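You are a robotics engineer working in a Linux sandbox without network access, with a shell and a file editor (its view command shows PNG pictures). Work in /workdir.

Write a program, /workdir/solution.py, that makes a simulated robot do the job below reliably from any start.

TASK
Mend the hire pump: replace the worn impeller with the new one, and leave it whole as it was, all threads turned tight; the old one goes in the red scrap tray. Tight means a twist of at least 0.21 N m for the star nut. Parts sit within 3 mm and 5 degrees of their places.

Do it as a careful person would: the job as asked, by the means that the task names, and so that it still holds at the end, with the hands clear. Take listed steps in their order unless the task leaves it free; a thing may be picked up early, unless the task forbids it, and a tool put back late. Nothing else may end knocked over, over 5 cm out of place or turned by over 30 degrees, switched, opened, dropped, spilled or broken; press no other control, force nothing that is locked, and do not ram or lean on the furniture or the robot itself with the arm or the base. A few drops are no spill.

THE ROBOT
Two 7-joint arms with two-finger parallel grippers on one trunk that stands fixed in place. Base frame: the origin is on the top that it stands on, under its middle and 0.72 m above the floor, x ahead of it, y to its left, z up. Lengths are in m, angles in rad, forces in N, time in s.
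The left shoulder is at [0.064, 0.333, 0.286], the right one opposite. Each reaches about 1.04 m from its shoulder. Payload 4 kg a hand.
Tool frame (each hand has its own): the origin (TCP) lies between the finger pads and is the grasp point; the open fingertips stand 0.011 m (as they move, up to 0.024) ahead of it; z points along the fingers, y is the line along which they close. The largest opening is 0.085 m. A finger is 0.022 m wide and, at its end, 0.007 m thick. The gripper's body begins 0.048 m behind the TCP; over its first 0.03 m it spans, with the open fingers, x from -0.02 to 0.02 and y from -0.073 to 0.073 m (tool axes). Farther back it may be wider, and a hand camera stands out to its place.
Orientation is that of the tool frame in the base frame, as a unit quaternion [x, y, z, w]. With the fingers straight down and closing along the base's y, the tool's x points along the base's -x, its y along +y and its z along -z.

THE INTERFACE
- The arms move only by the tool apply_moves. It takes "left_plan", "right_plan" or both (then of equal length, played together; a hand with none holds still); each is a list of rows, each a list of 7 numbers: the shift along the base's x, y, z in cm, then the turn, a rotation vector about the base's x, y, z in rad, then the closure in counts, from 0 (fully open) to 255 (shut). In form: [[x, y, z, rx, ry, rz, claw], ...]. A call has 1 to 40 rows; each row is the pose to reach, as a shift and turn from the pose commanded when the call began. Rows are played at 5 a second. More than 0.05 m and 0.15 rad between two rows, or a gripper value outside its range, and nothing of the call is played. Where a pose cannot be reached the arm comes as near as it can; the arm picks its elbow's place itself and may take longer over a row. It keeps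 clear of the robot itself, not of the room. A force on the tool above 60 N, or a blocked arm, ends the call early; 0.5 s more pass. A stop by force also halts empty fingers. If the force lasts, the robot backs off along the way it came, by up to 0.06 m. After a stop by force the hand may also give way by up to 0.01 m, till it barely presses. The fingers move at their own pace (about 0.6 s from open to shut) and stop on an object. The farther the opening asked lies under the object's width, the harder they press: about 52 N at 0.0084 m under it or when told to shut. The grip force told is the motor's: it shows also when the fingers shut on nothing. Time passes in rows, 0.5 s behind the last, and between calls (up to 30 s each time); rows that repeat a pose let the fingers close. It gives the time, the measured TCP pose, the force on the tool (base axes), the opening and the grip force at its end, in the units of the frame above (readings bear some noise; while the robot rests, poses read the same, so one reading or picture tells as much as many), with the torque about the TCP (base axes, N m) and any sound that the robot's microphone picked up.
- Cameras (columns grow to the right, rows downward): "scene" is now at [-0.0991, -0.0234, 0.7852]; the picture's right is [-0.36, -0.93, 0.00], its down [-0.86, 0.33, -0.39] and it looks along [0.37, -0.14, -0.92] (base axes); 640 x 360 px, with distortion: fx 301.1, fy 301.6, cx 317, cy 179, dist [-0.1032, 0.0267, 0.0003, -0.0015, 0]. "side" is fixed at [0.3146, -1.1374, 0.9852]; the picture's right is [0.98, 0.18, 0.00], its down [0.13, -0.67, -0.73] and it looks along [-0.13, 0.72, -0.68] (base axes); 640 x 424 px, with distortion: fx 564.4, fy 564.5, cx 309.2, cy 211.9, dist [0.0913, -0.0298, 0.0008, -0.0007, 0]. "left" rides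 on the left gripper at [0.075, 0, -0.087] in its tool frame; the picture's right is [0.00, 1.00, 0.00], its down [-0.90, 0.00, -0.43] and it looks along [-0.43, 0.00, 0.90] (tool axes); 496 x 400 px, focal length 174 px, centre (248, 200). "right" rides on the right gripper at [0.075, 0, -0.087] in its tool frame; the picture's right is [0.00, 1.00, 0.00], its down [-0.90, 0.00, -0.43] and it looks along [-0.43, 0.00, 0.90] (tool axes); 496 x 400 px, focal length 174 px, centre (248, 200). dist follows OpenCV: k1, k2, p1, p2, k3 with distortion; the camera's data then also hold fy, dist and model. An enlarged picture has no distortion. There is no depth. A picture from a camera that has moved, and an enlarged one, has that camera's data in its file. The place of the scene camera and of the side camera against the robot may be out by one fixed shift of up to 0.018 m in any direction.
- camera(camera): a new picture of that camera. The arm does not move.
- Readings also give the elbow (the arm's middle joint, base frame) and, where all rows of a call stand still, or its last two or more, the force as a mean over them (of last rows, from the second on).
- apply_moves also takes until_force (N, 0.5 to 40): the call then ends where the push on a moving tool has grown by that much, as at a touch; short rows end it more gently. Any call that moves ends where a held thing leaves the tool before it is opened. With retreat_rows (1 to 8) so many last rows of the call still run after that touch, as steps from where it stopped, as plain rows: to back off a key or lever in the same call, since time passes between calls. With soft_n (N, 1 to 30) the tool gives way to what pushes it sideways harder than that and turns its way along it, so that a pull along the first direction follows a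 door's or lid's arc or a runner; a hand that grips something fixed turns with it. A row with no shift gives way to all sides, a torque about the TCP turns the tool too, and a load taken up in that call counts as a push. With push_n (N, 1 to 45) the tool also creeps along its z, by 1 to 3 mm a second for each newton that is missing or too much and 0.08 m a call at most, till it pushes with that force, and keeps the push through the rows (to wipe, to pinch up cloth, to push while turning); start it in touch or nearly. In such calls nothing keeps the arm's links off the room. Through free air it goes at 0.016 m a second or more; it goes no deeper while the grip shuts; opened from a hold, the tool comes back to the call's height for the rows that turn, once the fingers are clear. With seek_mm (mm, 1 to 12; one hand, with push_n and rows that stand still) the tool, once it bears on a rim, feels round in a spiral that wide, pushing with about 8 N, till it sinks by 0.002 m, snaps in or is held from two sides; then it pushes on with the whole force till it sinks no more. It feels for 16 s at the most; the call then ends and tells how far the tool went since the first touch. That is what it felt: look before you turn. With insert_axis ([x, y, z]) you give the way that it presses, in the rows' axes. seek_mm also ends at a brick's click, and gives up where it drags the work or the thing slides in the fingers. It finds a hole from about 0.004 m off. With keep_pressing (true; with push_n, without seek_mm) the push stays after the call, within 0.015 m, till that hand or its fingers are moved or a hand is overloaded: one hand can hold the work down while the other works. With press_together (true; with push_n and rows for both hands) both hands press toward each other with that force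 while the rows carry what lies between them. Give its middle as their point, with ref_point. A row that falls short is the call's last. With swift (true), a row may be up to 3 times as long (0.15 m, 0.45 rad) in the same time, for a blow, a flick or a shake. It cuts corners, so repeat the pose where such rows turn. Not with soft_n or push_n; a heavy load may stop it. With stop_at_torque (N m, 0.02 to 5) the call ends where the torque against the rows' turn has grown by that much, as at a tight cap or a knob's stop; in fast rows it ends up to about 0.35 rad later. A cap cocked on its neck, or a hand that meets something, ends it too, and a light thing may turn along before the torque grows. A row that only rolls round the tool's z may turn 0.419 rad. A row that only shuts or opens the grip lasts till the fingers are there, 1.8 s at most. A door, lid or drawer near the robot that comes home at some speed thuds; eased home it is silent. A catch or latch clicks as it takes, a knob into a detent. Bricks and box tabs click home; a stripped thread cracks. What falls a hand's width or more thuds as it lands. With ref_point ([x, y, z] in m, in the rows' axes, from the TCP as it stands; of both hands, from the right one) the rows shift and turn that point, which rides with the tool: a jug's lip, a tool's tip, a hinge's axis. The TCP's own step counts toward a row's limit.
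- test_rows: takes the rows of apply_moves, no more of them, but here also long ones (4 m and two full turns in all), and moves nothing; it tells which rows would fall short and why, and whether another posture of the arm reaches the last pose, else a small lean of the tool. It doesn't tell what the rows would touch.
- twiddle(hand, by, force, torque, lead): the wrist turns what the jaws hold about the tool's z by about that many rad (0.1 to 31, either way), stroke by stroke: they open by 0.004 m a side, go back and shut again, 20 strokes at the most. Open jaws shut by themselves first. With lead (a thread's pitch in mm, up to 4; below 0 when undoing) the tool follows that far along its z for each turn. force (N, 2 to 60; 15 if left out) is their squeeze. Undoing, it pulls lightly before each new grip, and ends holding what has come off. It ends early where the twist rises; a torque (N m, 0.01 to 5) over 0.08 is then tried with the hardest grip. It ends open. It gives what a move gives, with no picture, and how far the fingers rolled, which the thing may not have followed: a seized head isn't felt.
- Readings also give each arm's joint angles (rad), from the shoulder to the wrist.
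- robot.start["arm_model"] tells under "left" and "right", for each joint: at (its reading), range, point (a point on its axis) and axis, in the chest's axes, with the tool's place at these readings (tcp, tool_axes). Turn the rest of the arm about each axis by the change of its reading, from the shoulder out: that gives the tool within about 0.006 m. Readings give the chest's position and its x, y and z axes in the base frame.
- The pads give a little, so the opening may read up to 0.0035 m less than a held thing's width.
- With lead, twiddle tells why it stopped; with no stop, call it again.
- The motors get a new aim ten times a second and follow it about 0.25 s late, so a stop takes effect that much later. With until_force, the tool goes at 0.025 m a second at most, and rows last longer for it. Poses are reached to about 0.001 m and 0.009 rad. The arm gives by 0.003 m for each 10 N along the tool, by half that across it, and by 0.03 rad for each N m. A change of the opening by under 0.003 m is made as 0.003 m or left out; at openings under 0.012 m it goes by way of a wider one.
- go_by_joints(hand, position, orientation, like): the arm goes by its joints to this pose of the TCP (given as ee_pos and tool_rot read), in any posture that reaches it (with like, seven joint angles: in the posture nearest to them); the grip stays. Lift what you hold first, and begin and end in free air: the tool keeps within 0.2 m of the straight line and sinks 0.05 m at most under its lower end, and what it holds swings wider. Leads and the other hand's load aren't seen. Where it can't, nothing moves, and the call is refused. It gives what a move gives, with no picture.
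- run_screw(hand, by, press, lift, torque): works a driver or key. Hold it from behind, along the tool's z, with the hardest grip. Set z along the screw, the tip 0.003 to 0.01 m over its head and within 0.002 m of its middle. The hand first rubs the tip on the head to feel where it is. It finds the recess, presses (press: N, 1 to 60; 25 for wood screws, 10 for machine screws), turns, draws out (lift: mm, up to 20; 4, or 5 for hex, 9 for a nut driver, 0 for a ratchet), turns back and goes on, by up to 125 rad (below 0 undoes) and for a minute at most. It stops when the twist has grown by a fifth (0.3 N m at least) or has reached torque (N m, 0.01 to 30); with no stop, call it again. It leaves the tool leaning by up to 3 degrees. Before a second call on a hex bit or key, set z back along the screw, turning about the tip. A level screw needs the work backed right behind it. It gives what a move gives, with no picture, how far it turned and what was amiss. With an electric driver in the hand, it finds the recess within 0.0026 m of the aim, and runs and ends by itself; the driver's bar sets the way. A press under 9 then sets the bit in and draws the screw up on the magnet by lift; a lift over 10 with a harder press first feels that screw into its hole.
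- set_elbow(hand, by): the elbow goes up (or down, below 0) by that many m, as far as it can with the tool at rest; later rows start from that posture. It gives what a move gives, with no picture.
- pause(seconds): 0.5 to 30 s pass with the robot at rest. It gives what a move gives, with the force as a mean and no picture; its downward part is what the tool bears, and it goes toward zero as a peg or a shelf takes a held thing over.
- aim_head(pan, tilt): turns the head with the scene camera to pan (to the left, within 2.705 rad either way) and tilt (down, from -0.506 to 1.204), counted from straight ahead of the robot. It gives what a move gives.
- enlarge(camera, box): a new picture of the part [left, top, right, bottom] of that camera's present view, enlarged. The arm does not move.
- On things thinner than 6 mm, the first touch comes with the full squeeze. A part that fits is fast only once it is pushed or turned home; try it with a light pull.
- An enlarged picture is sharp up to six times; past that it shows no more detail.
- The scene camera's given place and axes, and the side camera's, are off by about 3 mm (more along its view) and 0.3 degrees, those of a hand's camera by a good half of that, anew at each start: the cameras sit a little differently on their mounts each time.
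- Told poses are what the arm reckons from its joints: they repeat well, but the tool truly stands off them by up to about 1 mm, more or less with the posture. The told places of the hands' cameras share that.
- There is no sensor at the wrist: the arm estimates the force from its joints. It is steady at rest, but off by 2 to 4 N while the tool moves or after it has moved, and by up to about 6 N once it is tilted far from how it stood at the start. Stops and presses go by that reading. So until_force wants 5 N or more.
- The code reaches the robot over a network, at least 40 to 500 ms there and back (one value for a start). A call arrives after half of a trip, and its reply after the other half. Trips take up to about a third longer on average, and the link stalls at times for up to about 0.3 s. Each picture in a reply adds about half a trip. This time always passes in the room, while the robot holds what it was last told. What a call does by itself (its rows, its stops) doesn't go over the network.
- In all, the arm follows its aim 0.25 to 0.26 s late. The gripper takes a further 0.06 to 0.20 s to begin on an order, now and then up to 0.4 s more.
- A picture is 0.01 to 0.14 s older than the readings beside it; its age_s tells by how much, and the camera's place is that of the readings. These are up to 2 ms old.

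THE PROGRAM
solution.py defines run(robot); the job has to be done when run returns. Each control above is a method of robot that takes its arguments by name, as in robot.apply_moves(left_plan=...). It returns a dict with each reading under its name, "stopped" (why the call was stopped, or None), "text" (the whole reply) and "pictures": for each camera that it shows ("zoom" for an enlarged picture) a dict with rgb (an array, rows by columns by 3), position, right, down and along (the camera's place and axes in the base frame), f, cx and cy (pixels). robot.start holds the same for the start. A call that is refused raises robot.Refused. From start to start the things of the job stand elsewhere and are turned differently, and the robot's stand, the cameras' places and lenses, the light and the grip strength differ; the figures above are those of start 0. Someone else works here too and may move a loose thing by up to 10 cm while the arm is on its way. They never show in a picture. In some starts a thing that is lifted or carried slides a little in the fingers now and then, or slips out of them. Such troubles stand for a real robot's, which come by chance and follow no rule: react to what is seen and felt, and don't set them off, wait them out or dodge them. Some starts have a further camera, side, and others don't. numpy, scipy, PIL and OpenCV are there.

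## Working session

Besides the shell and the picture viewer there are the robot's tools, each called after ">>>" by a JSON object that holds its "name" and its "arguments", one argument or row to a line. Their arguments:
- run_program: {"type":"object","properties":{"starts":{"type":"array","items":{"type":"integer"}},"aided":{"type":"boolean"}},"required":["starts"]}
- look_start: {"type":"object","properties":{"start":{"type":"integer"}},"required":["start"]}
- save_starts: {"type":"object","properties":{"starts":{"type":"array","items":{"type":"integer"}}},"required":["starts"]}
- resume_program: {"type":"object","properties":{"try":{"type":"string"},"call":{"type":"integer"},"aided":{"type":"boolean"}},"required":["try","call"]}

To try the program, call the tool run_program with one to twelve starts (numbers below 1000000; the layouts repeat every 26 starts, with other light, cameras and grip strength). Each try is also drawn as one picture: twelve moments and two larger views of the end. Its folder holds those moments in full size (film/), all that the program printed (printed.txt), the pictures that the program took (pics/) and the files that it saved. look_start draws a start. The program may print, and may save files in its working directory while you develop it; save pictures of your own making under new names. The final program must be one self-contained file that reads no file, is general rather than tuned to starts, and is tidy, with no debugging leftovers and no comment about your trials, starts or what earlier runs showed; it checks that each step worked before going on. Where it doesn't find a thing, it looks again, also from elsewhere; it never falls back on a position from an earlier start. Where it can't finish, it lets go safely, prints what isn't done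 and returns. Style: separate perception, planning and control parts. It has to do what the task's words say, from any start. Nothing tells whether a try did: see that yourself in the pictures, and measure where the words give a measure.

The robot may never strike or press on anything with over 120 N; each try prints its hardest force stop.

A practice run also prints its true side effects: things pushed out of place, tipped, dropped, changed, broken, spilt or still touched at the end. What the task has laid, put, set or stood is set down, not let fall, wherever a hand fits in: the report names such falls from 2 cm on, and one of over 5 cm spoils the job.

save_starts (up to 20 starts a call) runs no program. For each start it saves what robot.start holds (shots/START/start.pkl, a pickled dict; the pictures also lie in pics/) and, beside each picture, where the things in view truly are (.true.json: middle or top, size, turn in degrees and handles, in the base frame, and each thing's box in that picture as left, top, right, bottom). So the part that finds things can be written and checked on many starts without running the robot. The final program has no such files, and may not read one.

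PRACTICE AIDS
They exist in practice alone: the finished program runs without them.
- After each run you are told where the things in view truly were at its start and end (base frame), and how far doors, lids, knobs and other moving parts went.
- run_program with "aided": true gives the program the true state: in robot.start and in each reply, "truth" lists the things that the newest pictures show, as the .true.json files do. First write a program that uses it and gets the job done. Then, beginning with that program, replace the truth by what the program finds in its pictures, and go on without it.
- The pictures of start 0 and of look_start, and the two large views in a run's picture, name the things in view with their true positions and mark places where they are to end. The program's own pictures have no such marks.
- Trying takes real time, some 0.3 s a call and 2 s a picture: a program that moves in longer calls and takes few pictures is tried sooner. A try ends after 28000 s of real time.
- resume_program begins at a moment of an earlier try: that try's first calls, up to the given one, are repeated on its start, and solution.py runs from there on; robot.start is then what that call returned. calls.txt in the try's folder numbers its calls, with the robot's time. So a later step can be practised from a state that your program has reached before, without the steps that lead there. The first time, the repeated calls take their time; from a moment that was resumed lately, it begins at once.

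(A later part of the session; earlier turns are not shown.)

```bash
cd /workdir && ls && wc -l src/*.py && cat src/a_geometry.py
```

```text
__pycache__
build.py
core.py
dbg.py
devlib.py
lg.py
mont.py
pics
runs
shots
solution.py
src
start0
t1.py
t10.py
t11.py
t2.py
t3.py
t4.py
t5.py
t6.py
t7.py
t8.py
t9.py
tools_dump.py
topview.py
tq.py
  274 src/a_geometry.py
  488 src/b_perception.py
  384 src/c_planning.py
  436 src/d_control.py
  183 src/e_job.py
   77 src/x_dev.py
   40 src/x_survey.py
 1882 total
"""Replace the worn impeller of the hire pump and put the pump together again.

Parts: geometry, perception, planning, control, and the job itself.
Lengths are in m, angles in rad, forces in N; poses are in the robot's base frame.
"""
from contextlib import suppress
from copy import copy
from dataclasses import dataclass, field, replace
from functools import cached_property, partial
from heapq import heappop, heappush
from itertools import chain, product

import cv2
import numpy as np
from scipy import ndimage
from scipy.spatial.transform import Rotation

# ================================================================== geometry

UP = np.array([0.0, 0.0, 1.0])
FINGERS_DOWN = np.diag([-1.0, 1.0, -1.0])


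def wrap(angle, period=2 * np.pi):
    return (angle + period / 2) % period - period / 2


def turn(vector):
    return Rotation.from_rotvec(vector).as_matrix()


def turn_vector(matrix):
    return Rotation.from_matrix(matrix).as_rotvec()


def unit(vectors):
    return vectors / np.maximum(np.linalg.norm(vectors, axis=-1, keepdims=True), 1e-12)


class Pose:
    """A rigid placement, or a stack of them: position p and rotation matrix R."""

    def __init__(self, p=(0.0, 0.0, 0.0), R=np.eye(3)):
        self.p = np.array(p, float)
        self.R = np.array(R, float)

    @classmethod
    def level(cls, x, y, z, yaw=0.0):
        return cls((x, y, z), turn(yaw * UP))

    @classmethod
    def stack(cls, poses):
        return cls([pose.p for pose in poses], [pose.R for pose in poses])

    @classmethod
    def every(cls, places, yaws):
        """A stack of level poses: each place with each yaw."""
        return cls(places, np.tile(np.eye(3), (len(places), 1, 1))).spun(yaws)

    def spun(self, angles):
        """Each pose of a stack turned about its own z axis by each of the angles."""
        return Pose(np.repeat(self.p, len(angles), 0), (self.R[:, None] @ turn(np.outer(angles, UP))).reshape(-1, 3, 3))

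    def __getitem__(self, index):
        return Pose(self.p[index], self.R[index])

    def __matmul__(self, other):
        return Pose(self.p + self.R @ other.p, self.R @ other.R)

    def inverse(self):
        return Pose(-self.R.T @ self.p, self.R.T)

    def apply(self, points):
        return np.asarray(points) @ self.R.swapaxes(-1, -2) + (self.p if self.p.ndim == 1 else self.p[:, None])

    def nudged(self, change):
        """Shifted by change[:3] and turned about its own origin by change[3:]."""
        return Pose(self.p + change[:3], turn(change[3:]) @ self.R)

    def raised(self, by):
        return Pose(self.p + by * UP, self.R)

    def turned_about(self, point, angle):
        """Turned about the vertical line through a point."""
        spin = turn(angle * UP)
        return Pose(point + spin @ (self.p - point), spin @ self.R)

    def levelled(self, z):
        return Pose.level(self.p[0], self.p[1], z, self.yaw)

    @property
    def yaw(self):
        return np.arctan2(self.R[..., 1, 0] - self.R[..., 0, 1], self.R[..., 0, 0] + self.R[..., 1, 1])

    @property
    def tilt(self):
        return np.arccos(np.clip(self.R[2, 2], -1, 1))


def apart(a, b):
    """Horizontal distance between two poses."""
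    return np.linalg.norm(a.p[:2] - b.p[:2])


def alike(a, b):
    return np.abs(a.p - b.p).max() < 0.002 and np.abs(a.R - b.R).max() < 0.02


@dataclass(frozen=True)
class Solid:
    """An upright cylinder in a part's frame, with an optional bore or six lobes."""
    radius: float
    foot: float
    top: float
    x: float = 0.0
    bore: float = 0.0
    lobe: float = 0.0
    rims: str = "both"

    def rim_points(self):
        """Points on the rims, their tangents, and the same points just off the surface."""
        heights = {"both": ((self.top, 1), (self.foot, -1)), "top": ((self.top, 1),), "none": ()}
        for radius, side in ((self.radius, 1), (self.bore, -1)):
            for z, face in heights[self.rims] if radius else ():
                count = 90 if self.lobe else int(np.clip(radius / 0.0005, 20, 110))
                angle = np.linspace(0, 2 * np.pi, count, endpoint=False)
                outward = np.stack([np.cos(angle), np.sin(angle), 0 * angle], -1)
                points = outward * (radius + self.lobe * np.cos(6 * angle))[:, None] + (self.x, 0, z)
                tangents = unit(np.roll(points, -1, 0) - np.roll(points, 1, 0))
                yield points, tangents, points + 0.0002 * (side * outward + face * UP)

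    def covers(self, points):
        """Whether points lie within the solid's plan."""
        x, y = points[..., 0] - self.x, points[..., 1]
        radial = np.hypot(x, y)
        return (radial >= self.bore) & (radial < self.radius + (self.lobe and self.lobe * np.cos(6 * np.arctan2(y, x))))

    def touches(self, points):
        return self.covers(points) & (points[:, 2] > self.foot - 0.0005) & (points[:, 2] < self.top + 0.0005)

    def blocks(self, points, rays):
        """Whether the solid lies on each stretch from a point along its ray."""
        rise = np.where(np.abs(rays[:, 2]) < 1e-9, 1e-9, rays[:, 2])
        near, far = np.sort(np.clip((np.array([[self.foot], [self.top]]) - points[:, 2]) / rise, 0, 1), 0)
        nearest = -((points - (self.x, 0, 0)) * rays)[:, :2].sum(1) / np.maximum((rays[:, :2] ** 2).sum(1), 1e-12)
        stations = np.vstack([np.linspace(near, far, 7 if self.lobe else 3), np.clip(nearest, near, far)])
        return (far > near) & self.covers(points + stations[..., None] * rays).any(0)


class Shape:
    """A part as a union of solids, with the rims that show as edges in a picture.

    With a colour, given as weights of red, green and blue, only its outline in that colour counts.
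    """

    def __init__(self, *solids, colour=None):
        self.solids, self.colour = solids, colour
        rims = []
        for solid in solids:
            for points, tangents, probes in solid.rim_points():
                bare = sum(other.touches(probes) * (other is not solid) for other in solids) == 0
                rims.append((points[bare], tangents[bare], probes[bare]))
        self.points, self.tangents, self.probes = (np.concatenate(column) for column in zip(*rims))
        self.radius = max(abs(solid.x) + solid.radius + solid.lobe for solid in solids)
        self.height = max(solid.top for solid in solids)

    def visible_from(self, eye):
        ways = (1,) if self.colour is None else (1, -1)
        return ~np.any([solid.blocks(self.probes, way * (eye - self.probes)) for solid in self.solids for way in ways], 0)


def lifted(solids, by, **changes):
    return [replace(solid, foot=solid.foot + by, top=solid.top + by, **changes) for solid in solids]


# The pump's parts. Each frame has its origin under the part's middle and its x axis through the ears.
STUD_X, STUD_TOP, SHAFT_TOP, HOUSING_TOP = 0.078, 0.158, 0.138, 0.134
FLANGE_RADIUS = 0.0678


def flange(foot, top, bore=0.0, ear=0.014, hole=0.0035, rims="both"):
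    ears = [Solid(ear, foot, top, x, bore=hole, rims=rims) for x in (-STUD_X, STUD_X)]
    return [Solid(FLANGE_RADIUS, foot, top, bore=bore, rims=rims)] + ears


STUDS = [Solid(0.003, HOUSING_TOP, STUD_TOP, x, rims="top") for x in (-STUD_X, STUD_X)]
HOUSING = Shape(*flange(0.11, HOUSING_TOP, bore=0.05, ear=0.013, hole=0.0, rims="top"), *STUDS)
BASKET = [Solid(0.035, 0.004, 0.030, rims="top"), Solid(0.018, 0.030, 0.048, rims="top")]
STRAINER_SHAPE = Shape(*flange(0, 0.004), *BASKET)
PUMP_LID = Shape(*lifted([Solid(FLANGE_RADIUS, 0, 0.004), *BASKET], 0.139))
WEAR_PLATE_SHAPE = Shape(*flange(0, 0.005, bore=0.017), Solid(0.024, 0.005, 0.023, bore=0.017, rims="top"))
IMPELLER_SHAPE = Shape(Solid(0.045, 0, 0.004), Solid(0.013, 0.004, 0.036, rims="top"))
NUT_SHAPE = Shape(Solid(0.008, 0, 0.012), Solid(0.0145, 0.0118, 0.0233, lobe=0.0011), colour=(0.7, -0.7, 0.0))


@dataclass(frozen=True)
class Block:
    """An upright obstacle: a rectangle with these half-sides, grown by a radius, up to a height."""
    pose: Pose
    half: tuple
    radius: float
    top: float

    def gap(self, points):
        """Horizontal distance of points from it."""
        local = (points[..., :2] - self.pose.p[:2]) @ turn(self.pose.yaw * UP)[:2, :2]
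        return np.linalg.norm(np.maximum(np.abs(local) - self.half, 0), axis=-1) - self.radius

    def distance(self, points):
        aside, above = self.gap(points), points[..., 2] - self.top
        return np.hypot(np.maximum(aside, 0), np.maximum(above, 0)) + np.minimum(np.maximum(aside, above), 0)


@dataclass(frozen=True)
class Rod:
    """An obstacle: the line between two points, grown by a radius."""
    start: tuple
    end: tuple
    radius: float

    def distance(self, points):
        along, offset = np.subtract(self.end, self.start), points - self.start
        share = np.clip(offset @ along / (along @ along), 0, 1)
        return np.linalg.norm(offset - share[..., None] * along, axis=-1) - self.radius


@dataclass(frozen=True)
class Kind:
    """What is known of one sort of part."""
    name: str
    shape: Shape
    colour: str
    disc: tuple         # radius and height of its widest round face
    period: float       # the turn after which it looks the same, 0 if any
    grip_height: float  # of the TCP over its foot
    grip_width: float
    middle: float       # height of the middle of its bulk
    seat: float         # height of its foot in the pump
    entry: float        # height of its foot where it first meets its stud or shaft

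    @property
    def has_ears(self):
        return self.period == np.pi

    @property
    def footprint(self):
        """Circles (x, radius) that it needs on the bench, with room for the fingers."""
        return np.array([(0, max(self.disc[0], 0.035))] + [(-STUD_X, 0.014), (STUD_X, 0.014)] * self.has_ears)

    def blocks(self, pose):
        return [Block(pose @ Pose((solid.x, 0, 0)), (0, 0), solid.radius, pose.p[2] + max(solid.top, 0.022))
                for solid in self.shape.solids]


NUT = Kind("star nut", NUT_SHAPE, "red", (0.0155, 0.021), np.pi / 3, 0.029, 0.030, 0.015, 0.143, STUD_TOP)
STRAINER = Kind("strainer", STRAINER_SHAPE, "black", (FLANGE_RADIUS, 0.004), np.pi, 0.058, 0.036, 0.01, 0.139, STUD_TOP)
WEAR_PLATE = Kind("wear plate", WEAR_PLATE_SHAPE, "grey", (FLANGE_RADIUS, 0.005), np.pi, 0.031, 0.048, 0.005, 0.134, STUD_TOP)
NEW_IMPELLER = Kind("new impeller", IMPELLER_SHAPE, "brass", (0.045, 0.004), 0.0, 0.046, 0.026, 0.009, 0.114, SHAFT_TOP)
WORN_IMPELLER = replace(NEW_IMPELLER, name="worn impeller", colour="rust")
NUT_RESTS = [Pose(), Pose((0, 0.015, 0.015), turn((np.pi / 2, 0, 0))), Pose((0, 0, NUT_SHAPE.height), turn((np.pi, 0, 0)))]
TRAY_HALF, TRAY_FLOOR, TRAY_RIM = (0.085, 0.07), 0.004, 0.03


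def pump_blocks(pump):
    """The pump's foot, foot tabs, body, studs and outlet; the outlet lies along its y axis."""
    return [Block(pump, (0.1, 0.085), 0, 0.015), Block(pump, (0.125, 0.012), 0, 0.02), Block(pump, (0, 0), 0.07, 0.134),
            Block(pump, (STUD_X, 0), 0.016, STUD_TOP), Block(pump @ Pose((0, 0.09, 0)), (0.018, 0.028), 0, 0.136)]


def tray_blocks(tray):
    """The tray's floor and walls."""
    x, y = TRAY_HALF
    walls = [((side * x, 0, 0), (0, y)) for side in (-1, 1)] + [((0, side * y, 0), (x, 0)) for side in (-1, 1)]
    return [Block(tray, TRAY_HALF, 0, TRAY_FLOOR)] + [Block(tray @ Pose(middle), half, 0.002, TRAY_RIM) for middle, half in walls]
```

```bash
cd /workdir && cat src/b_perception.py
```

```text
# ================================================================ perception

def hand_boxes(opening):
    """The gripper as boxes (low corner, high corner) in its tool frame."""
    half = opening / 2
    fingers = [((-0.013, half - 0.001, -0.03), (0.013, half + 0.014, 0.026)),
               ((-0.021, half - 0.003, -0.09), (0.021, 0.08, -0.012))]
    mirrored = [((low[0], -high[1], low[2]), (high[0], -low[1], high[2])) for low, high in fingers]
    return np.array(fingers + mirrored + [((-0.04, -0.05, -0.09), (0.04, 0.05, -0.05))])


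class View:
    """A picture with its camera; for a hand's camera also the tool's pose and opening."""

    def __init__(self, picture, tool=None, opening=0.0, correction=np.zeros(6)):
        self.rgb = np.asarray(picture["rgb"])
        self.told = camera_pose(picture)
        self.focal = np.array([picture["f"], picture.get("fy", picture["f"])])
        self.centre = np.array([picture["cx"], picture["cy"]])
        self.distortion = picture.get("dist")
        self.tool, self.opening = tool, opening
        self.correct(correction)
        self.tone = cv2.GaussianBlur(np.sqrt(self.rgb.astype(np.float32) / 255), (0, 0), 0.7)

    def correct(self, correction):
        self.correction, self.camera = correction, self.told @ Pose().nudged(correction)

    def within(self, frame):
        """The same view with its poses given in another frame."""
        view, to_frame = copy(self), frame.inverse()
        view.told, view.camera, view.tool = to_frame @ self.told, to_frame @ self.camera, to_frame @ self.tool
        return view

    def project(self, points):
        local = (np.asarray(points) - self.camera.p) @ self.camera.R
        flat = np.clip(local[..., :2] / np.maximum(local[..., 2:], 1e-3), -5, 5)
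        if self.distortion is not None:
            k1, k2, p1, p2, k3 = self.distortion
            x, y = flat[..., 0], flat[..., 1]
            r2 = x * x + y * y
            scale = 1 + r2 * (k1 + r2 * (k2 + r2 * k3))
            bent = np.stack([x * scale + 2 * p1 * x * y + p2 * (r2 + 2 * x * x),
                             y * scale + p1 * (r2 + 2 * y * y) + 2 * p2 * x * y], -1)
            flat = np.where(r2[..., None] < 3, bent, 5)
        return np.where(local[..., 2:] > 1e-3, flat * self.focal + self.centre - PIXEL_ORIGIN, -1e3)

    def pixel_size(self, point):
        return max((point - self.camera.p) @ self.camera.R[:, 2], 0.02) / self.focal[0]

    def shows(self, points):
        """Whether points fall inside the picture and clear of the camera's own gripper."""
        pixels = self.project(points)
        seen = np.all((pixels > 2) & (pixels < np.array(self.rgb.shape[1::-1]) - 3), -1)
        if self.tool is not None:
            to_tool = self.tool.inverse()
            eye = to_tool.apply(self.camera.p)
            ray = to_tool.apply(points) - eye
            ray = np.where(np.abs(ray) < 1e-9, 1e-9, ray)
            for low, high in hand_boxes(self.opening):
                a, b = (low - eye) / ray, (high - eye) / ray
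                seen &= np.minimum(a, b).max(-1) >= np.minimum(np.maximum(a, b).min(-1), 1)
        return seen

    @staticmethod
    def sample(image, pixels, border=cv2.BORDER_REPLICATE):
        pixels = pixels.astype(np.float32)
        return cv2.remap(image, pixels[..., 0], pixels[..., 1], cv2.INTER_LINEAR, borderMode=border)

    @cached_property
    def hues(self):
        """Log ratios of red to green and of green to blue, and brightness, with the cast seen on wood taken out."""
        red, green, blue = np.log(cv2.GaussianBlur(self.tone, (0, 0), 0.7) + 1e-3).transpose(2, 0, 1)
        hues, cast = np.stack([red - green, green - blue], -1), np.zeros(2)
        for width in (0.07, 0.04):
            wood = (np.abs(hues - WOOD_HUE - cast).max(-1) < width) & (green > np.log(0.6))
            if wood.mean() > 0.03:
                cast = np.clip(np.median(hues[wood], 0) - WOOD_HUE, -0.055, 0.055)
        return np.dstack([hues - cast, self.tone.max(-1)])

    def mask(self, colour):
        return has_colour(self.hues, colour).astype(np.float32)

    def share(self, colour, points, of_seen=False):
        """The share of the points, or of those in view, that show a colour."""
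        seen = self.shows(points)
        coloured = has_colour(self.sample(self.hues, self.project(points)[None])[0], colour)
        return np.sum(seen & coloured) / (max(seen.sum(), 8) if of_seen else len(points))


PIXEL_ORIGIN = 0.5
WOOD_HUE = np.array([0.096, 0.129])
COLOURS = {  # ranges of View.hues
    "wood": ((0.06, 0.145), (0.075, 0.23), (0.55, 1.1)),
    "floor": ((0.0, 0.16), (0.23, 3.0), (0.55, 1.1)),
    "red": ((0.24, 3.0), (-0.2, 0.17), (0.45, 1.1)),
    "blue": ((-3.0, -0.03), (-3.0, -0.12), (0.3, 1.1)),
    "brass": ((0.02, 0.45), (0.24, 3.0), (0.3, 1.1)),
    "rust": ((0.04, 0.32), (-0.03, 0.24), (0.3, 0.78)),
    "black": ((-0.09, 0.07), (-0.16, 0.05), (0.0, 0.66)),
    "grey": ((-0.08, 0.055), (-0.15, 0.05), (0.52, 1.1)),
    "glare": ((-0.08, 0.06), (-0.06, 3.0), (0.97, 1.1)),
}


def has_colour(hues, colour):
    low, high = np.transpose(COLOURS[colour])
    within = np.all((hues > low) & (hues < high), -1)
    return within | has_colour(hues, "glare") if colour == "brass" else within


def camera_pose(picture):
    axes = np.column_stack([picture["right"], picture["down"], picture["along"]])
    return Pose(picture["position"], turn(turn_vector(axes)))


class EdgeProfiles:
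    """The edges found across a shape's visible rims in one view."""
    SAMPLES = 41

    def __init__(self, shape, pose, view, reach):
        self.view = view
        keep = shape.visible_from(pose.inverse().apply(view.camera.p)) & view.shows(pose.apply(shape.points))
        self.local = shape.points[keep]
        self.count = len(self.local)
        if not self.count:
            return
        points = pose.apply(self.local)
        self.pixels = view.project(points)
        along = unit(view.project(points + 1e-4 * shape.tangents[keep] @ pose.R.T) - self.pixels)
        self.across = along[:, ::-1] * (1, -1)
        self.scale = view.pixel_size(pose.p + shape.height / 2 * pose.R[:, 2])
        self.span = max(reach / self.scale, 3.0)
        self.offsets = np.linspace(-self.span, self.span, max(self.SAMPLES, 2 * int(self.span * 1.5) + 1))
        line = self.pixels[:, None] + self.offsets[:, None] * self.across[:, None]
        step = sum(view.sample(view.tone, line + 0.7 * self.across[:, None] + side * along[:, None])
                   - view.sample(view.tone, line - 0.7 * self.across[:, None] + side * along[:, None])
                   for side in (-1.0, 0.0, 1.0))
        step = np.linalg.norm(step, axis=-1) if shape.colour is None else np.abs(step @ shape.colour)
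        slope = ndimage.gaussian_filter1d(step / 3, 1.0, axis=1)
        crest = np.zeros(slope.shape, bool)
        crest[:, 1:-1] = (slope[:, 1:-1] >= slope[:, :-2]) & (slope[:, 1:-1] > slope[:, 2:])
        self.edges = crest * slope ** 2 / (slope ** 2 + EDGE_CONTRAST ** 2)

    def moved(self, pose):
        """How far, in pixels, each point has gone across its rim at another pose."""
        return ((self.view.project(pose.apply(self.local)) - self.pixels) * self.across).sum(-1)

    def score(self, shifts, blur):
        """Agreement with the edges for each row of shifts."""
        pitch = self.offsets[1] - self.offsets[0]
        sigma = max(blur / self.scale, 0.6) / pitch
        soft = np.minimum(ndimage.gaussian_filter1d(self.edges, sigma, axis=1, mode="constant") * sigma * 2.5, 1)
        index = np.clip(np.rint((shifts + self.span) / pitch).astype(int), 0, len(self.offsets) - 1)
        return soft[np.arange(self.count), index].sum(-1)

    def nearest(self, blur):
        """Offset and weight of the likeliest edge of each point."""
        weights = self.edges * np.exp(-0.5 * (self.offsets / max(blur / self.scale, 0.8)) ** 2)
        return self.offsets[weights.argmax(1)], weights.max(1)


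EDGE_CONTRAST = 0.025
SEARCH_CLOUD = np.random.default_rng(0).uniform(-1, 1, (1200, 6))


def pose_slopes(profiles, pose):
    return np.stack([profiles.moved(pose.nudged(1e-5 * axis)) for axis in np.eye(6)], -1) / 1e-5


def search(shape, views, pose, spread, trials=1200):
    """The pose in a box of half-widths `spread` that agrees best with the edges, and that agreement."""
    reach = max(spread[:3].max(), shape.radius * spread[3:].max())
    found = [profiles for profiles in (EdgeProfiles(shape, pose, view, 1.6 * reach) for view in views) if profiles.count]
    if not found:
        return pose, 0.0
    slopes = [pose_slopes(profiles, pose) for profiles in found]
    best = np.zeros(6)
    for size in (1.0, 0.4):
        changes = np.vstack([best, best + size * spread * SEARCH_CLOUD[:trials]])
        scores = sum(profiles.score(changes @ slope.T, max(size * reach / 6, 0.0003))
                     for profiles, slope in zip(found, slopes))
        best = changes[scores.argmax()]
    return pose.nudged(best), scores.max() / sum(profiles.count for profiles in found)


def align(shape, views, pose, spread):
    while max(spread[:3].max(), shape.radius * spread[3:].max()) > 0.0007:
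        pose, spread = search(shape, views, pose, spread)[0], 0.45 * spread
    return pose


def refine(shape, views, pose, prior, spread, mount_spread=np.zeros(6)):
    """Least-squares fit to the nearest edges. Returns the pose, the camera correction and the support.

    `spread` is how far the pose may be from `prior`; with `mount_spread` the views' common
    camera correction is solved for too. The support is the share of rim points that lie on an edge.
    """
    spread, correction, support = np.concatenate([spread, mount_spread]), views[0].correction, 0.0
    free = spread > 0
    for blur in (0.001, 0.0007, 0.0005, 0.0004, 0.0003, 0.0003):
        rows, targets, shares = [], [], []
        for view in views:
            profiles = EdgeProfiles(shape, pose, view, 3 * blur)
            if profiles.count < 12:
                continue
            offsets, weights = profiles.nearest(blur)
            slopes = pose_slopes(profiles, pose)
            lever = turn_cross(pose.p - view.camera.p)
            to_pose = -np.block([[view.told.R, -lever @ view.told.R], [np.zeros((3, 3)), view.told.R]])
            gain = np.sqrt(weights * 60 / max(profiles.count, 60)) / max(0.0002 / profiles.scale, 0.35)
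            rows.append(gain[:, None] * np.hstack([slopes, slopes @ to_pose])[:, free])
            targets.append(gain * offsets)
            shares.append(weights.mean())
        if not rows:
            return pose, correction, 0.0
        drift = np.concatenate([pose.p - prior.p, turn_vector(pose.R @ prior.R.T), correction])
        rows.append(np.diag(1 / spread[free]))
        targets.append(-drift[free] / spread[free])
        change = np.zeros(12)
        change[free] = np.linalg.lstsq(np.vstack(rows), np.concatenate(targets), rcond=None)[0]
        pose, correction, support = pose.nudged(change[:6]), correction + change[6:], np.mean(shares)
        if free[6:].any():
            for view in views:
                view.correct(correction)
    return pose, correction, support


def turn_cross(vector):
    return np.cross(np.eye(3), vector)


def fit(shape, views, guess, shift, spin=0.0, tip=(0.0, 0.0)):
    """The pose near a guess at which the shape's rims lie on the views' edges, and its support.

    It may be up to `shift` (x, y, z) away, spun about its axis by up to `spin` and tipped by up to `tip` (x, y).
    """
    spread = np.array([*shift, *tip, spin])
    pose = align(shape, views, guess, spread * (1, 1, 1, 1, 1, 0))
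    if spin:
        step = min(0.005 / shape.radius, 0.13)
        near = np.minimum(spread, (0.003, 0.003, 0.003, 0, 0, 0.7 * step))
        angles = np.linspace(-spin, spin, 2 * int(spin / step) + 3)
        pose, _ = max((search(shape, views, pose @ Pose.level(0, 0, 0, angle), near, 400) for angle in angles),
                      key=lambda result: result[1])
        pose = align(shape, views, pose, np.minimum(spread, [0.0015] * 3 + [0.0015 / shape.radius] * 3))
    pose, _, support = refine(shape, views, pose, guess, spread)
    return pose, support


class TopView:
    """A view redrawn as if seen from above, true to scale for what lies at height z."""

    def __init__(self, view, centre, half, z, cell):
        steps = np.arange(-half, half + cell / 2, cell)
        self.points = np.stack(np.meshgrid(centre[0] + steps, centre[1] + steps, [z], indexing="ij"), -1)[:, :, 0]
        self.view, self.cell = view, cell
        self.pixels = view.project(self.points)
        self.seen = view.shows(self.points)

    def mask(self, colour):
        return self.view.sample(self.view.mask(colour), self.pixels) * self.seen

    def grid(self, radius):
        size = int(radius / self.cell) + 3
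        return np.mgrid[-size:size + 1, -size:size + 1] * self.cell

    @staticmethod
    def mean_under(image, kernel):
        return cv2.filter2D(image.astype(np.float32), -1, kernel / np.abs(kernel).sum(), borderType=cv2.BORDER_CONSTANT)

    def share(self, colour, outer, inner=0.0):
        """For each cell, the share of a disc or ring round it that has the colour."""
        radial = np.hypot(*self.grid(outer))
        return self.mean_under(self.mask(colour), 1.0 * ((radial <= outer) & (radial >= inner)))

    def ring_score(self, radius):
        """For each cell, how much of a circle round it runs along edges."""
        dx, dy = np.gradient(cv2.GaussianBlur(self.view.sample(self.view.tone, self.pixels), (0, 0), 0.8), axis=(0, 1))
        gain = self.seen / ((dx * dx + dy * dy).sum(-1) + (0.6 * EDGE_CONTRAST) ** 2)
        x, y = self.grid(radius)
        ring, angle = np.exp(-0.5 * ((np.hypot(x, y) - radius) / self.cell) ** 2), 2 * np.arctan2(y, x)
        return 2 / np.pi * (self.mean_under(gain * (dx * dx - dy * dy).sum(-1), ring * np.cos(angle))
                            + self.mean_under(gain * (2 * dx * dy).sum(-1), ring * np.sin(angle)))

    def peaks(self, score, least, count):
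        """The places of the best local maxima of a score, best first."""
        crest = (score == ndimage.maximum_filter(score, int(0.025 / self.cell))) & (score > least)
        return self.points[crest][np.argsort(-score[crest])[:count]]


def circle(radius, z, count=24, x=0.0):
    angle = np.linspace(0, 2 * np.pi, count, endpoint=False)
    return np.stack([x + radius * np.cos(angle), radius * np.sin(angle), np.full(count, z)], -1)


def facing_outlet(pump, views):
    """The pump's pose, turned if need be so that its y axis points along the grey outlet pipe."""
    pipe = [(x, y, 0.13) for x, y in product((-0.007, 0, 0.007), np.linspace(0.08, 0.11, 6))]
    return max(pump, pump.turned_about(pump.p, np.pi), key=lambda pose: sum(view.share("grey", pose.apply(pipe)) for view in views))


def find_pump(view):
    """The pump's rough pose in a far view: a black disc between two red nuts, on a blue foot."""
    top = TopView(view, (0.2, 0.0), 0.8, 0.145, 0.003)
    best, best_score = None, 0.1
    for x, y, _ in top.peaks(top.share("black", 0.06) * (0.2 + top.ring_score(FLANGE_RADIUS)), 0.15, 12):
        poses = [Pose.level(x, y, 0, yaw) for yaw in np.arange(0, np.pi, 0.04)]
        red = [min(view.share("red", pose.apply(np.vstack([circle(r, 0.16, 10, side) for r in (0.005, 0.012)])))
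                   for side in (-STUD_X, STUD_X)) for pose in poses]
        red = ndimage.gaussian_filter1d(red, 1.5, mode="wrap")
        pose = poses[red.argmax()]
        score = red.max() * min(1.0, 4 * view.share("blue", pose.apply(circle(0.08, 0.008, 48))))
        if score > best_score:
            best, best_score = facing_outlet(pose, [view]), score
    return best


def find_tray(views, near, reach):
    """The tray's pose: the place where a red rectangle of its size stands on bare wood."""
    best, best_score = None, 0.45
    for view in views:
        top = TopView(view, near, reach + 0.12, TRAY_RIM - 0.005, 0.004)
        red, wood = top.mask("red"), top.mask("wood")
        x, y = top.grid(0.14)
        for yaw in np.arange(0, np.pi, np.pi / 24):
            beyond = np.maximum(np.abs(x * np.cos(yaw) + y * np.sin(yaw)) - TRAY_HALF[0],
                                np.abs(y * np.cos(yaw) - x * np.sin(yaw)) - TRAY_HALF[1])
            score = (top.mean_under(red - 3 * wood, 1.0 * (beyond < 0))
                     - top.mean_under(red, 1.0 * ((beyond > 0) & (beyond < 0.02))))
            if score.max() > best_score:
                best_score = score.max()
                best = Pose.level(*top.points.reshape(-1, 3)[score.argmax()][:2], 0, yaw)
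    return best


def shows_colour(kind, views, pose):
    """Whether some view has a part's colour all over its widest face."""
    radius, height = kind.disc
    rings = [pose.apply(circle(share * radius, height)) for share in (0.55, 0.8)]
    return max(min(view.share(kind.colour, ring, of_seen=True) for ring in rings) for view in views) > 0.3


def measure(kind, views, guess, shift, spin=0.0, tip=(0.0, 0.0)):
    """A part's pose near a guess, or None where the views do not show it there."""
    pose, support = fit(kind.shape, views, guess, shift, min(spin, kind.period / 2), tip)
    return pose if support > 0.38 and shows_colour(kind, views, pose) else None


def measure_held(kind, view, grip):
    """The pose of a part that was taken with a grip and may have slid between the pads, or None."""
    expected = view.tool @ grip.inverse()
    across = Pose.level(0, 0, 0, np.arctan2(grip.R[1, 1], grip.R[0, 1]))
    pose = measure(kind, [view.within(expected @ across)], across.inverse(), (0.001, 0.005, 0.003),
                   np.pi if kind is NUT else 0.2, (0.1, 0.01))
    if pose is None:
        return None
    pose = across @ pose
    return expected @ (pose if kind.has_ears else pose @ Pose.level(0, 0, 0, -pose.yaw))


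def patches(kind, view, near, reach):
    """Places level with another and within reach of it, where the view has a patch of a part's colour and size."""
    radius = kind.disc[0]
    top = TopView(view, near, reach + 2 * radius, near[2], np.clip(view.pixel_size(near), reach / 200, radius / 5))
    score = top.share(kind.colour, 0.8 * radius) - top.share(kind.colour, 1.6 * radius + 0.015, 1.6 * radius)
    return [place for place in top.peaks(score, 0.35, 12) if np.linalg.norm(place - near) < reach]


def patch_centre(kind, views, near):
    """The point near a place at which the views agree on a patch of a part's colour."""
    steps = np.linspace(-1, 1, 31) * (0.02 + kind.disc[0] / 2)
    grid = near + np.stack(np.meshgrid(steps, steps, steps), -1).reshape(len(steps), -1, 3)
    score = sum(view.sample(cv2.GaussianBlur(view.mask(kind.colour), (0, 0), 0.5 * kind.disc[0] / view.pixel_size(near)),
                            view.project(grid), cv2.BORDER_CONSTANT) for view in views)
    return grid.reshape(-1, 3)[score.argmax()]


ATTITUDES = [turn(azimuth * UP) @ turn((tilt, 0, 0)) for tilt in np.linspace(0, np.pi, 9)
             for azimuth in np.linspace(0, 2 * np.pi, max(int(14 * np.sin(tilt)), 1), endpoint=False)]


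def measure_loose(kind, views, near):
    """The pose of a part that lies any way up near a place, from views of several sides, or None."""
    centre, slack = patch_centre(kind, views, near), 0.002 + 0.12 * kind.disc[0]
    guesses = [Pose(centre, attitude) @ Pose((0, 0, -kind.middle)) for attitude in ATTITUDES]
    rough = sorted((search(kind.shape, views, guess, np.repeat((slack, 0.15), 3), 600) for guess in guesses), key=lambda hit: -hit[1])
    fits = []
    for guess, _ in rough[:8]:
        pose, support = fit(kind.shape, [view.within(guess) for view in views], Pose(), [slack / 2] * 3, kind.period / 2, (0.12, 0.12))
        fits.append((support, guess @ pose))
    support, pose = max(fits, key=lambda hit: hit[0])
    return pose if support > 0.38 and shows_colour(kind, views, pose) else None


def locate(kind, view, near, reach):
    """The poses of the parts of a kind that stand upright on the bench, within reach of a place."""
    radius, height = kind.disc
    cell = np.clip(view.pixel_size(near), reach / 200, radius / 5)
    top = TopView(view, near, reach + 1.6 * radius, height, cell)
    score = top.share(kind.colour, 0.85 * radius) * (0.3 + top.ring_score(radius))
    score *= np.minimum(top.share("wood", 1.5 * radius + 0.02, 1.5 * radius) / 0.4, 1)
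    found = [measure(kind, [view], Pose.level(x, y, 0), (2 * cell + 0.002, 2 * cell + 0.002, 0), np.pi)
             for x, y, _ in top.peaks(score, 0.15, 4)]
    return [pose for pose in found if pose is not None]


class Bench:
    """Where the bench top is bare, and which space over it may be taken by things unknown."""
    CELL, LOW, HIGH = 0.01, np.array([-0.6, -0.9, 0.0]), np.array([0.9, 0.9, 0.28])

    def __init__(self, views, known, pump):
        axes = [np.arange(low, high + 1e-6, self.CELL) for low, high in zip(self.LOW, self.HIGH)]
        points = np.stack(np.meshgrid(*axes, indexing="ij"), -1)
        self.points = points[:, :, 0]
        bare, hollow = np.zeros(points.shape[:2], bool), np.zeros(points.shape[:3], bool)
        for view in views:
            pixels = view.project(points)
            wood = cv2.morphologyEx(view.mask("wood"), cv2.MORPH_OPEN, np.ones((3, 3)))
            background = cv2.erode(cv2.morphologyEx(wood + view.mask("floor"), cv2.MORPH_CLOSE, np.ones((2, 2))), np.ones((5, 5)))
            bare |= view.sample(wood, pixels[:, :, 0], cv2.BORDER_CONSTANT) > 0.5
            hollow |= view.sample(background, pixels.reshape(len(pixels), -1, 2), cv2.BORDER_CONSTANT).reshape(hollow.shape) > 0.5
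        explained = np.min([block.gap(self.points) for block in known], 0) < 0.02
        self.bare = self.top_round(pump, bare | explained)
        self.room = (ndimage.distance_transform_edt(self.bare) - ndimage.distance_transform_edt(~self.bare) - 0.5) * self.CELL
        self.taken = self.grow(hollow, explained)
        self.clearance = (ndimage.distance_transform_edt(~self.taken) - 0.5) * self.CELL
        self.heights = ndimage.maximum_filter((self.taken * axes[2]).max(-1), 7)

    def top_round(self, pump, bare):
        """The connected bare area round the pump, with knots and stains filled in."""
        holes, _ = ndimage.label(~bare)
        bare = bare | (np.bincount(holes.ravel()) <= 9)[holes]
        areas, _ = ndimage.label(ndimage.binary_opening(bare, iterations=2))
        return areas == areas[tuple(np.rint((pump.p - self.LOW)[:2] / self.CELL).astype(int))]

    def grow(self, hollow, explained):
        """Space that no view looked through and that rises, upright or leaning, from a covered patch of the top."""
        inside = np.zeros(self.bare.shape, np.uint8)
        cv2.fillConvexPoly(inside, cv2.convexHull(np.argwhere(self.bare)[:, ::-1].astype(np.int32)), 1)
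        covered = ndimage.binary_erosion(inside, iterations=2) & ~explained & ~(self.bare & hollow[:, :, 0])
        taken = np.zeros(hollow.shape, bool)
        layer = ndimage.binary_opening(covered, np.ones((2, 2))) & ~ndimage.binary_erosion(self.bare, iterations=2)
        for level in range(hollow.shape[2]):
            taken[:, :, level] = layer = layer & ~hollow[:, :, level]
            if level % 3:
                layer = ndimage.binary_dilation(layer, np.ones((3, 3)) if level % 3 == 1 else None)
        return taken

    def lookup(self, grid, points):
        index = np.moveaxis((points - self.LOW)[..., :grid.ndim], -1, 0) / self.CELL
        return ndimage.map_coordinates(grid, index, order=1, mode="nearest")

    def room_at(self, points):
        """How far the top is bare round each point; below zero, how far off the bare top it is."""
        return self.lookup(self.room, points)

    def hurdle(self, start, points):
        """The greatest height of the unknown things between a place and each of the points."""
        return self.lookup(self.heights, np.linspace(start, points, 20)).max(0)

    def distance(self, points):
        """How far each point is from space that may be taken."""
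        return np.hypot(np.maximum(self.lookup(self.clearance, points), 0), np.maximum(points[..., 2] - self.HIGH[2], 0))


MOUNT_SPREAD = np.array([0.0015, 0.0015, 0.002, 0.0008, 0.0008, 0.0008])


def calibrate(views, rough):
    """From close views all round the whole pump: its pose and the camera's correction.

    Returns None if the views do not bear the pump out.
    """
    places = [fit(PUMP_LID, [view], rough, (0.025, 0.025, 0.005))[0].p for view in views]
    system = [np.hstack([np.eye(3)[:, :2], -view.told.R]) for view in views] + [0.2 * np.eye(5)[2:]]
    solution = np.linalg.lstsq(np.vstack(system), np.concatenate(places + [np.zeros(3)]), rcond=None)[0]
    for view in views:
        view.correct(np.array([*solution[2:], 0, 0, 0]))
    pump = Pose.level(solution[0], solution[1], 0, rough.yaw)
    pump, correction, support = refine(PUMP_LID, views, pump, pump, (0.01, 0.01, 0, 0, 0, 0), MOUNT_SPREAD)
    nuts, supports = zip(*(fit(NUT_SHAPE, views, pump @ Pose((x, 0, 0.143)), (0.008, 0.008, 0), np.pi / 6)
                           for x in (-STUD_X, STUD_X)))
    span = nuts[1].p - nuts[0].p
    if min(support, *supports) < 0.3 or abs(np.linalg.norm(span) - 2 * STUD_X) > 0.002:
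        return None
    return Pose.level(*pump.p, np.arctan2(span[1], span[0])), correction
```

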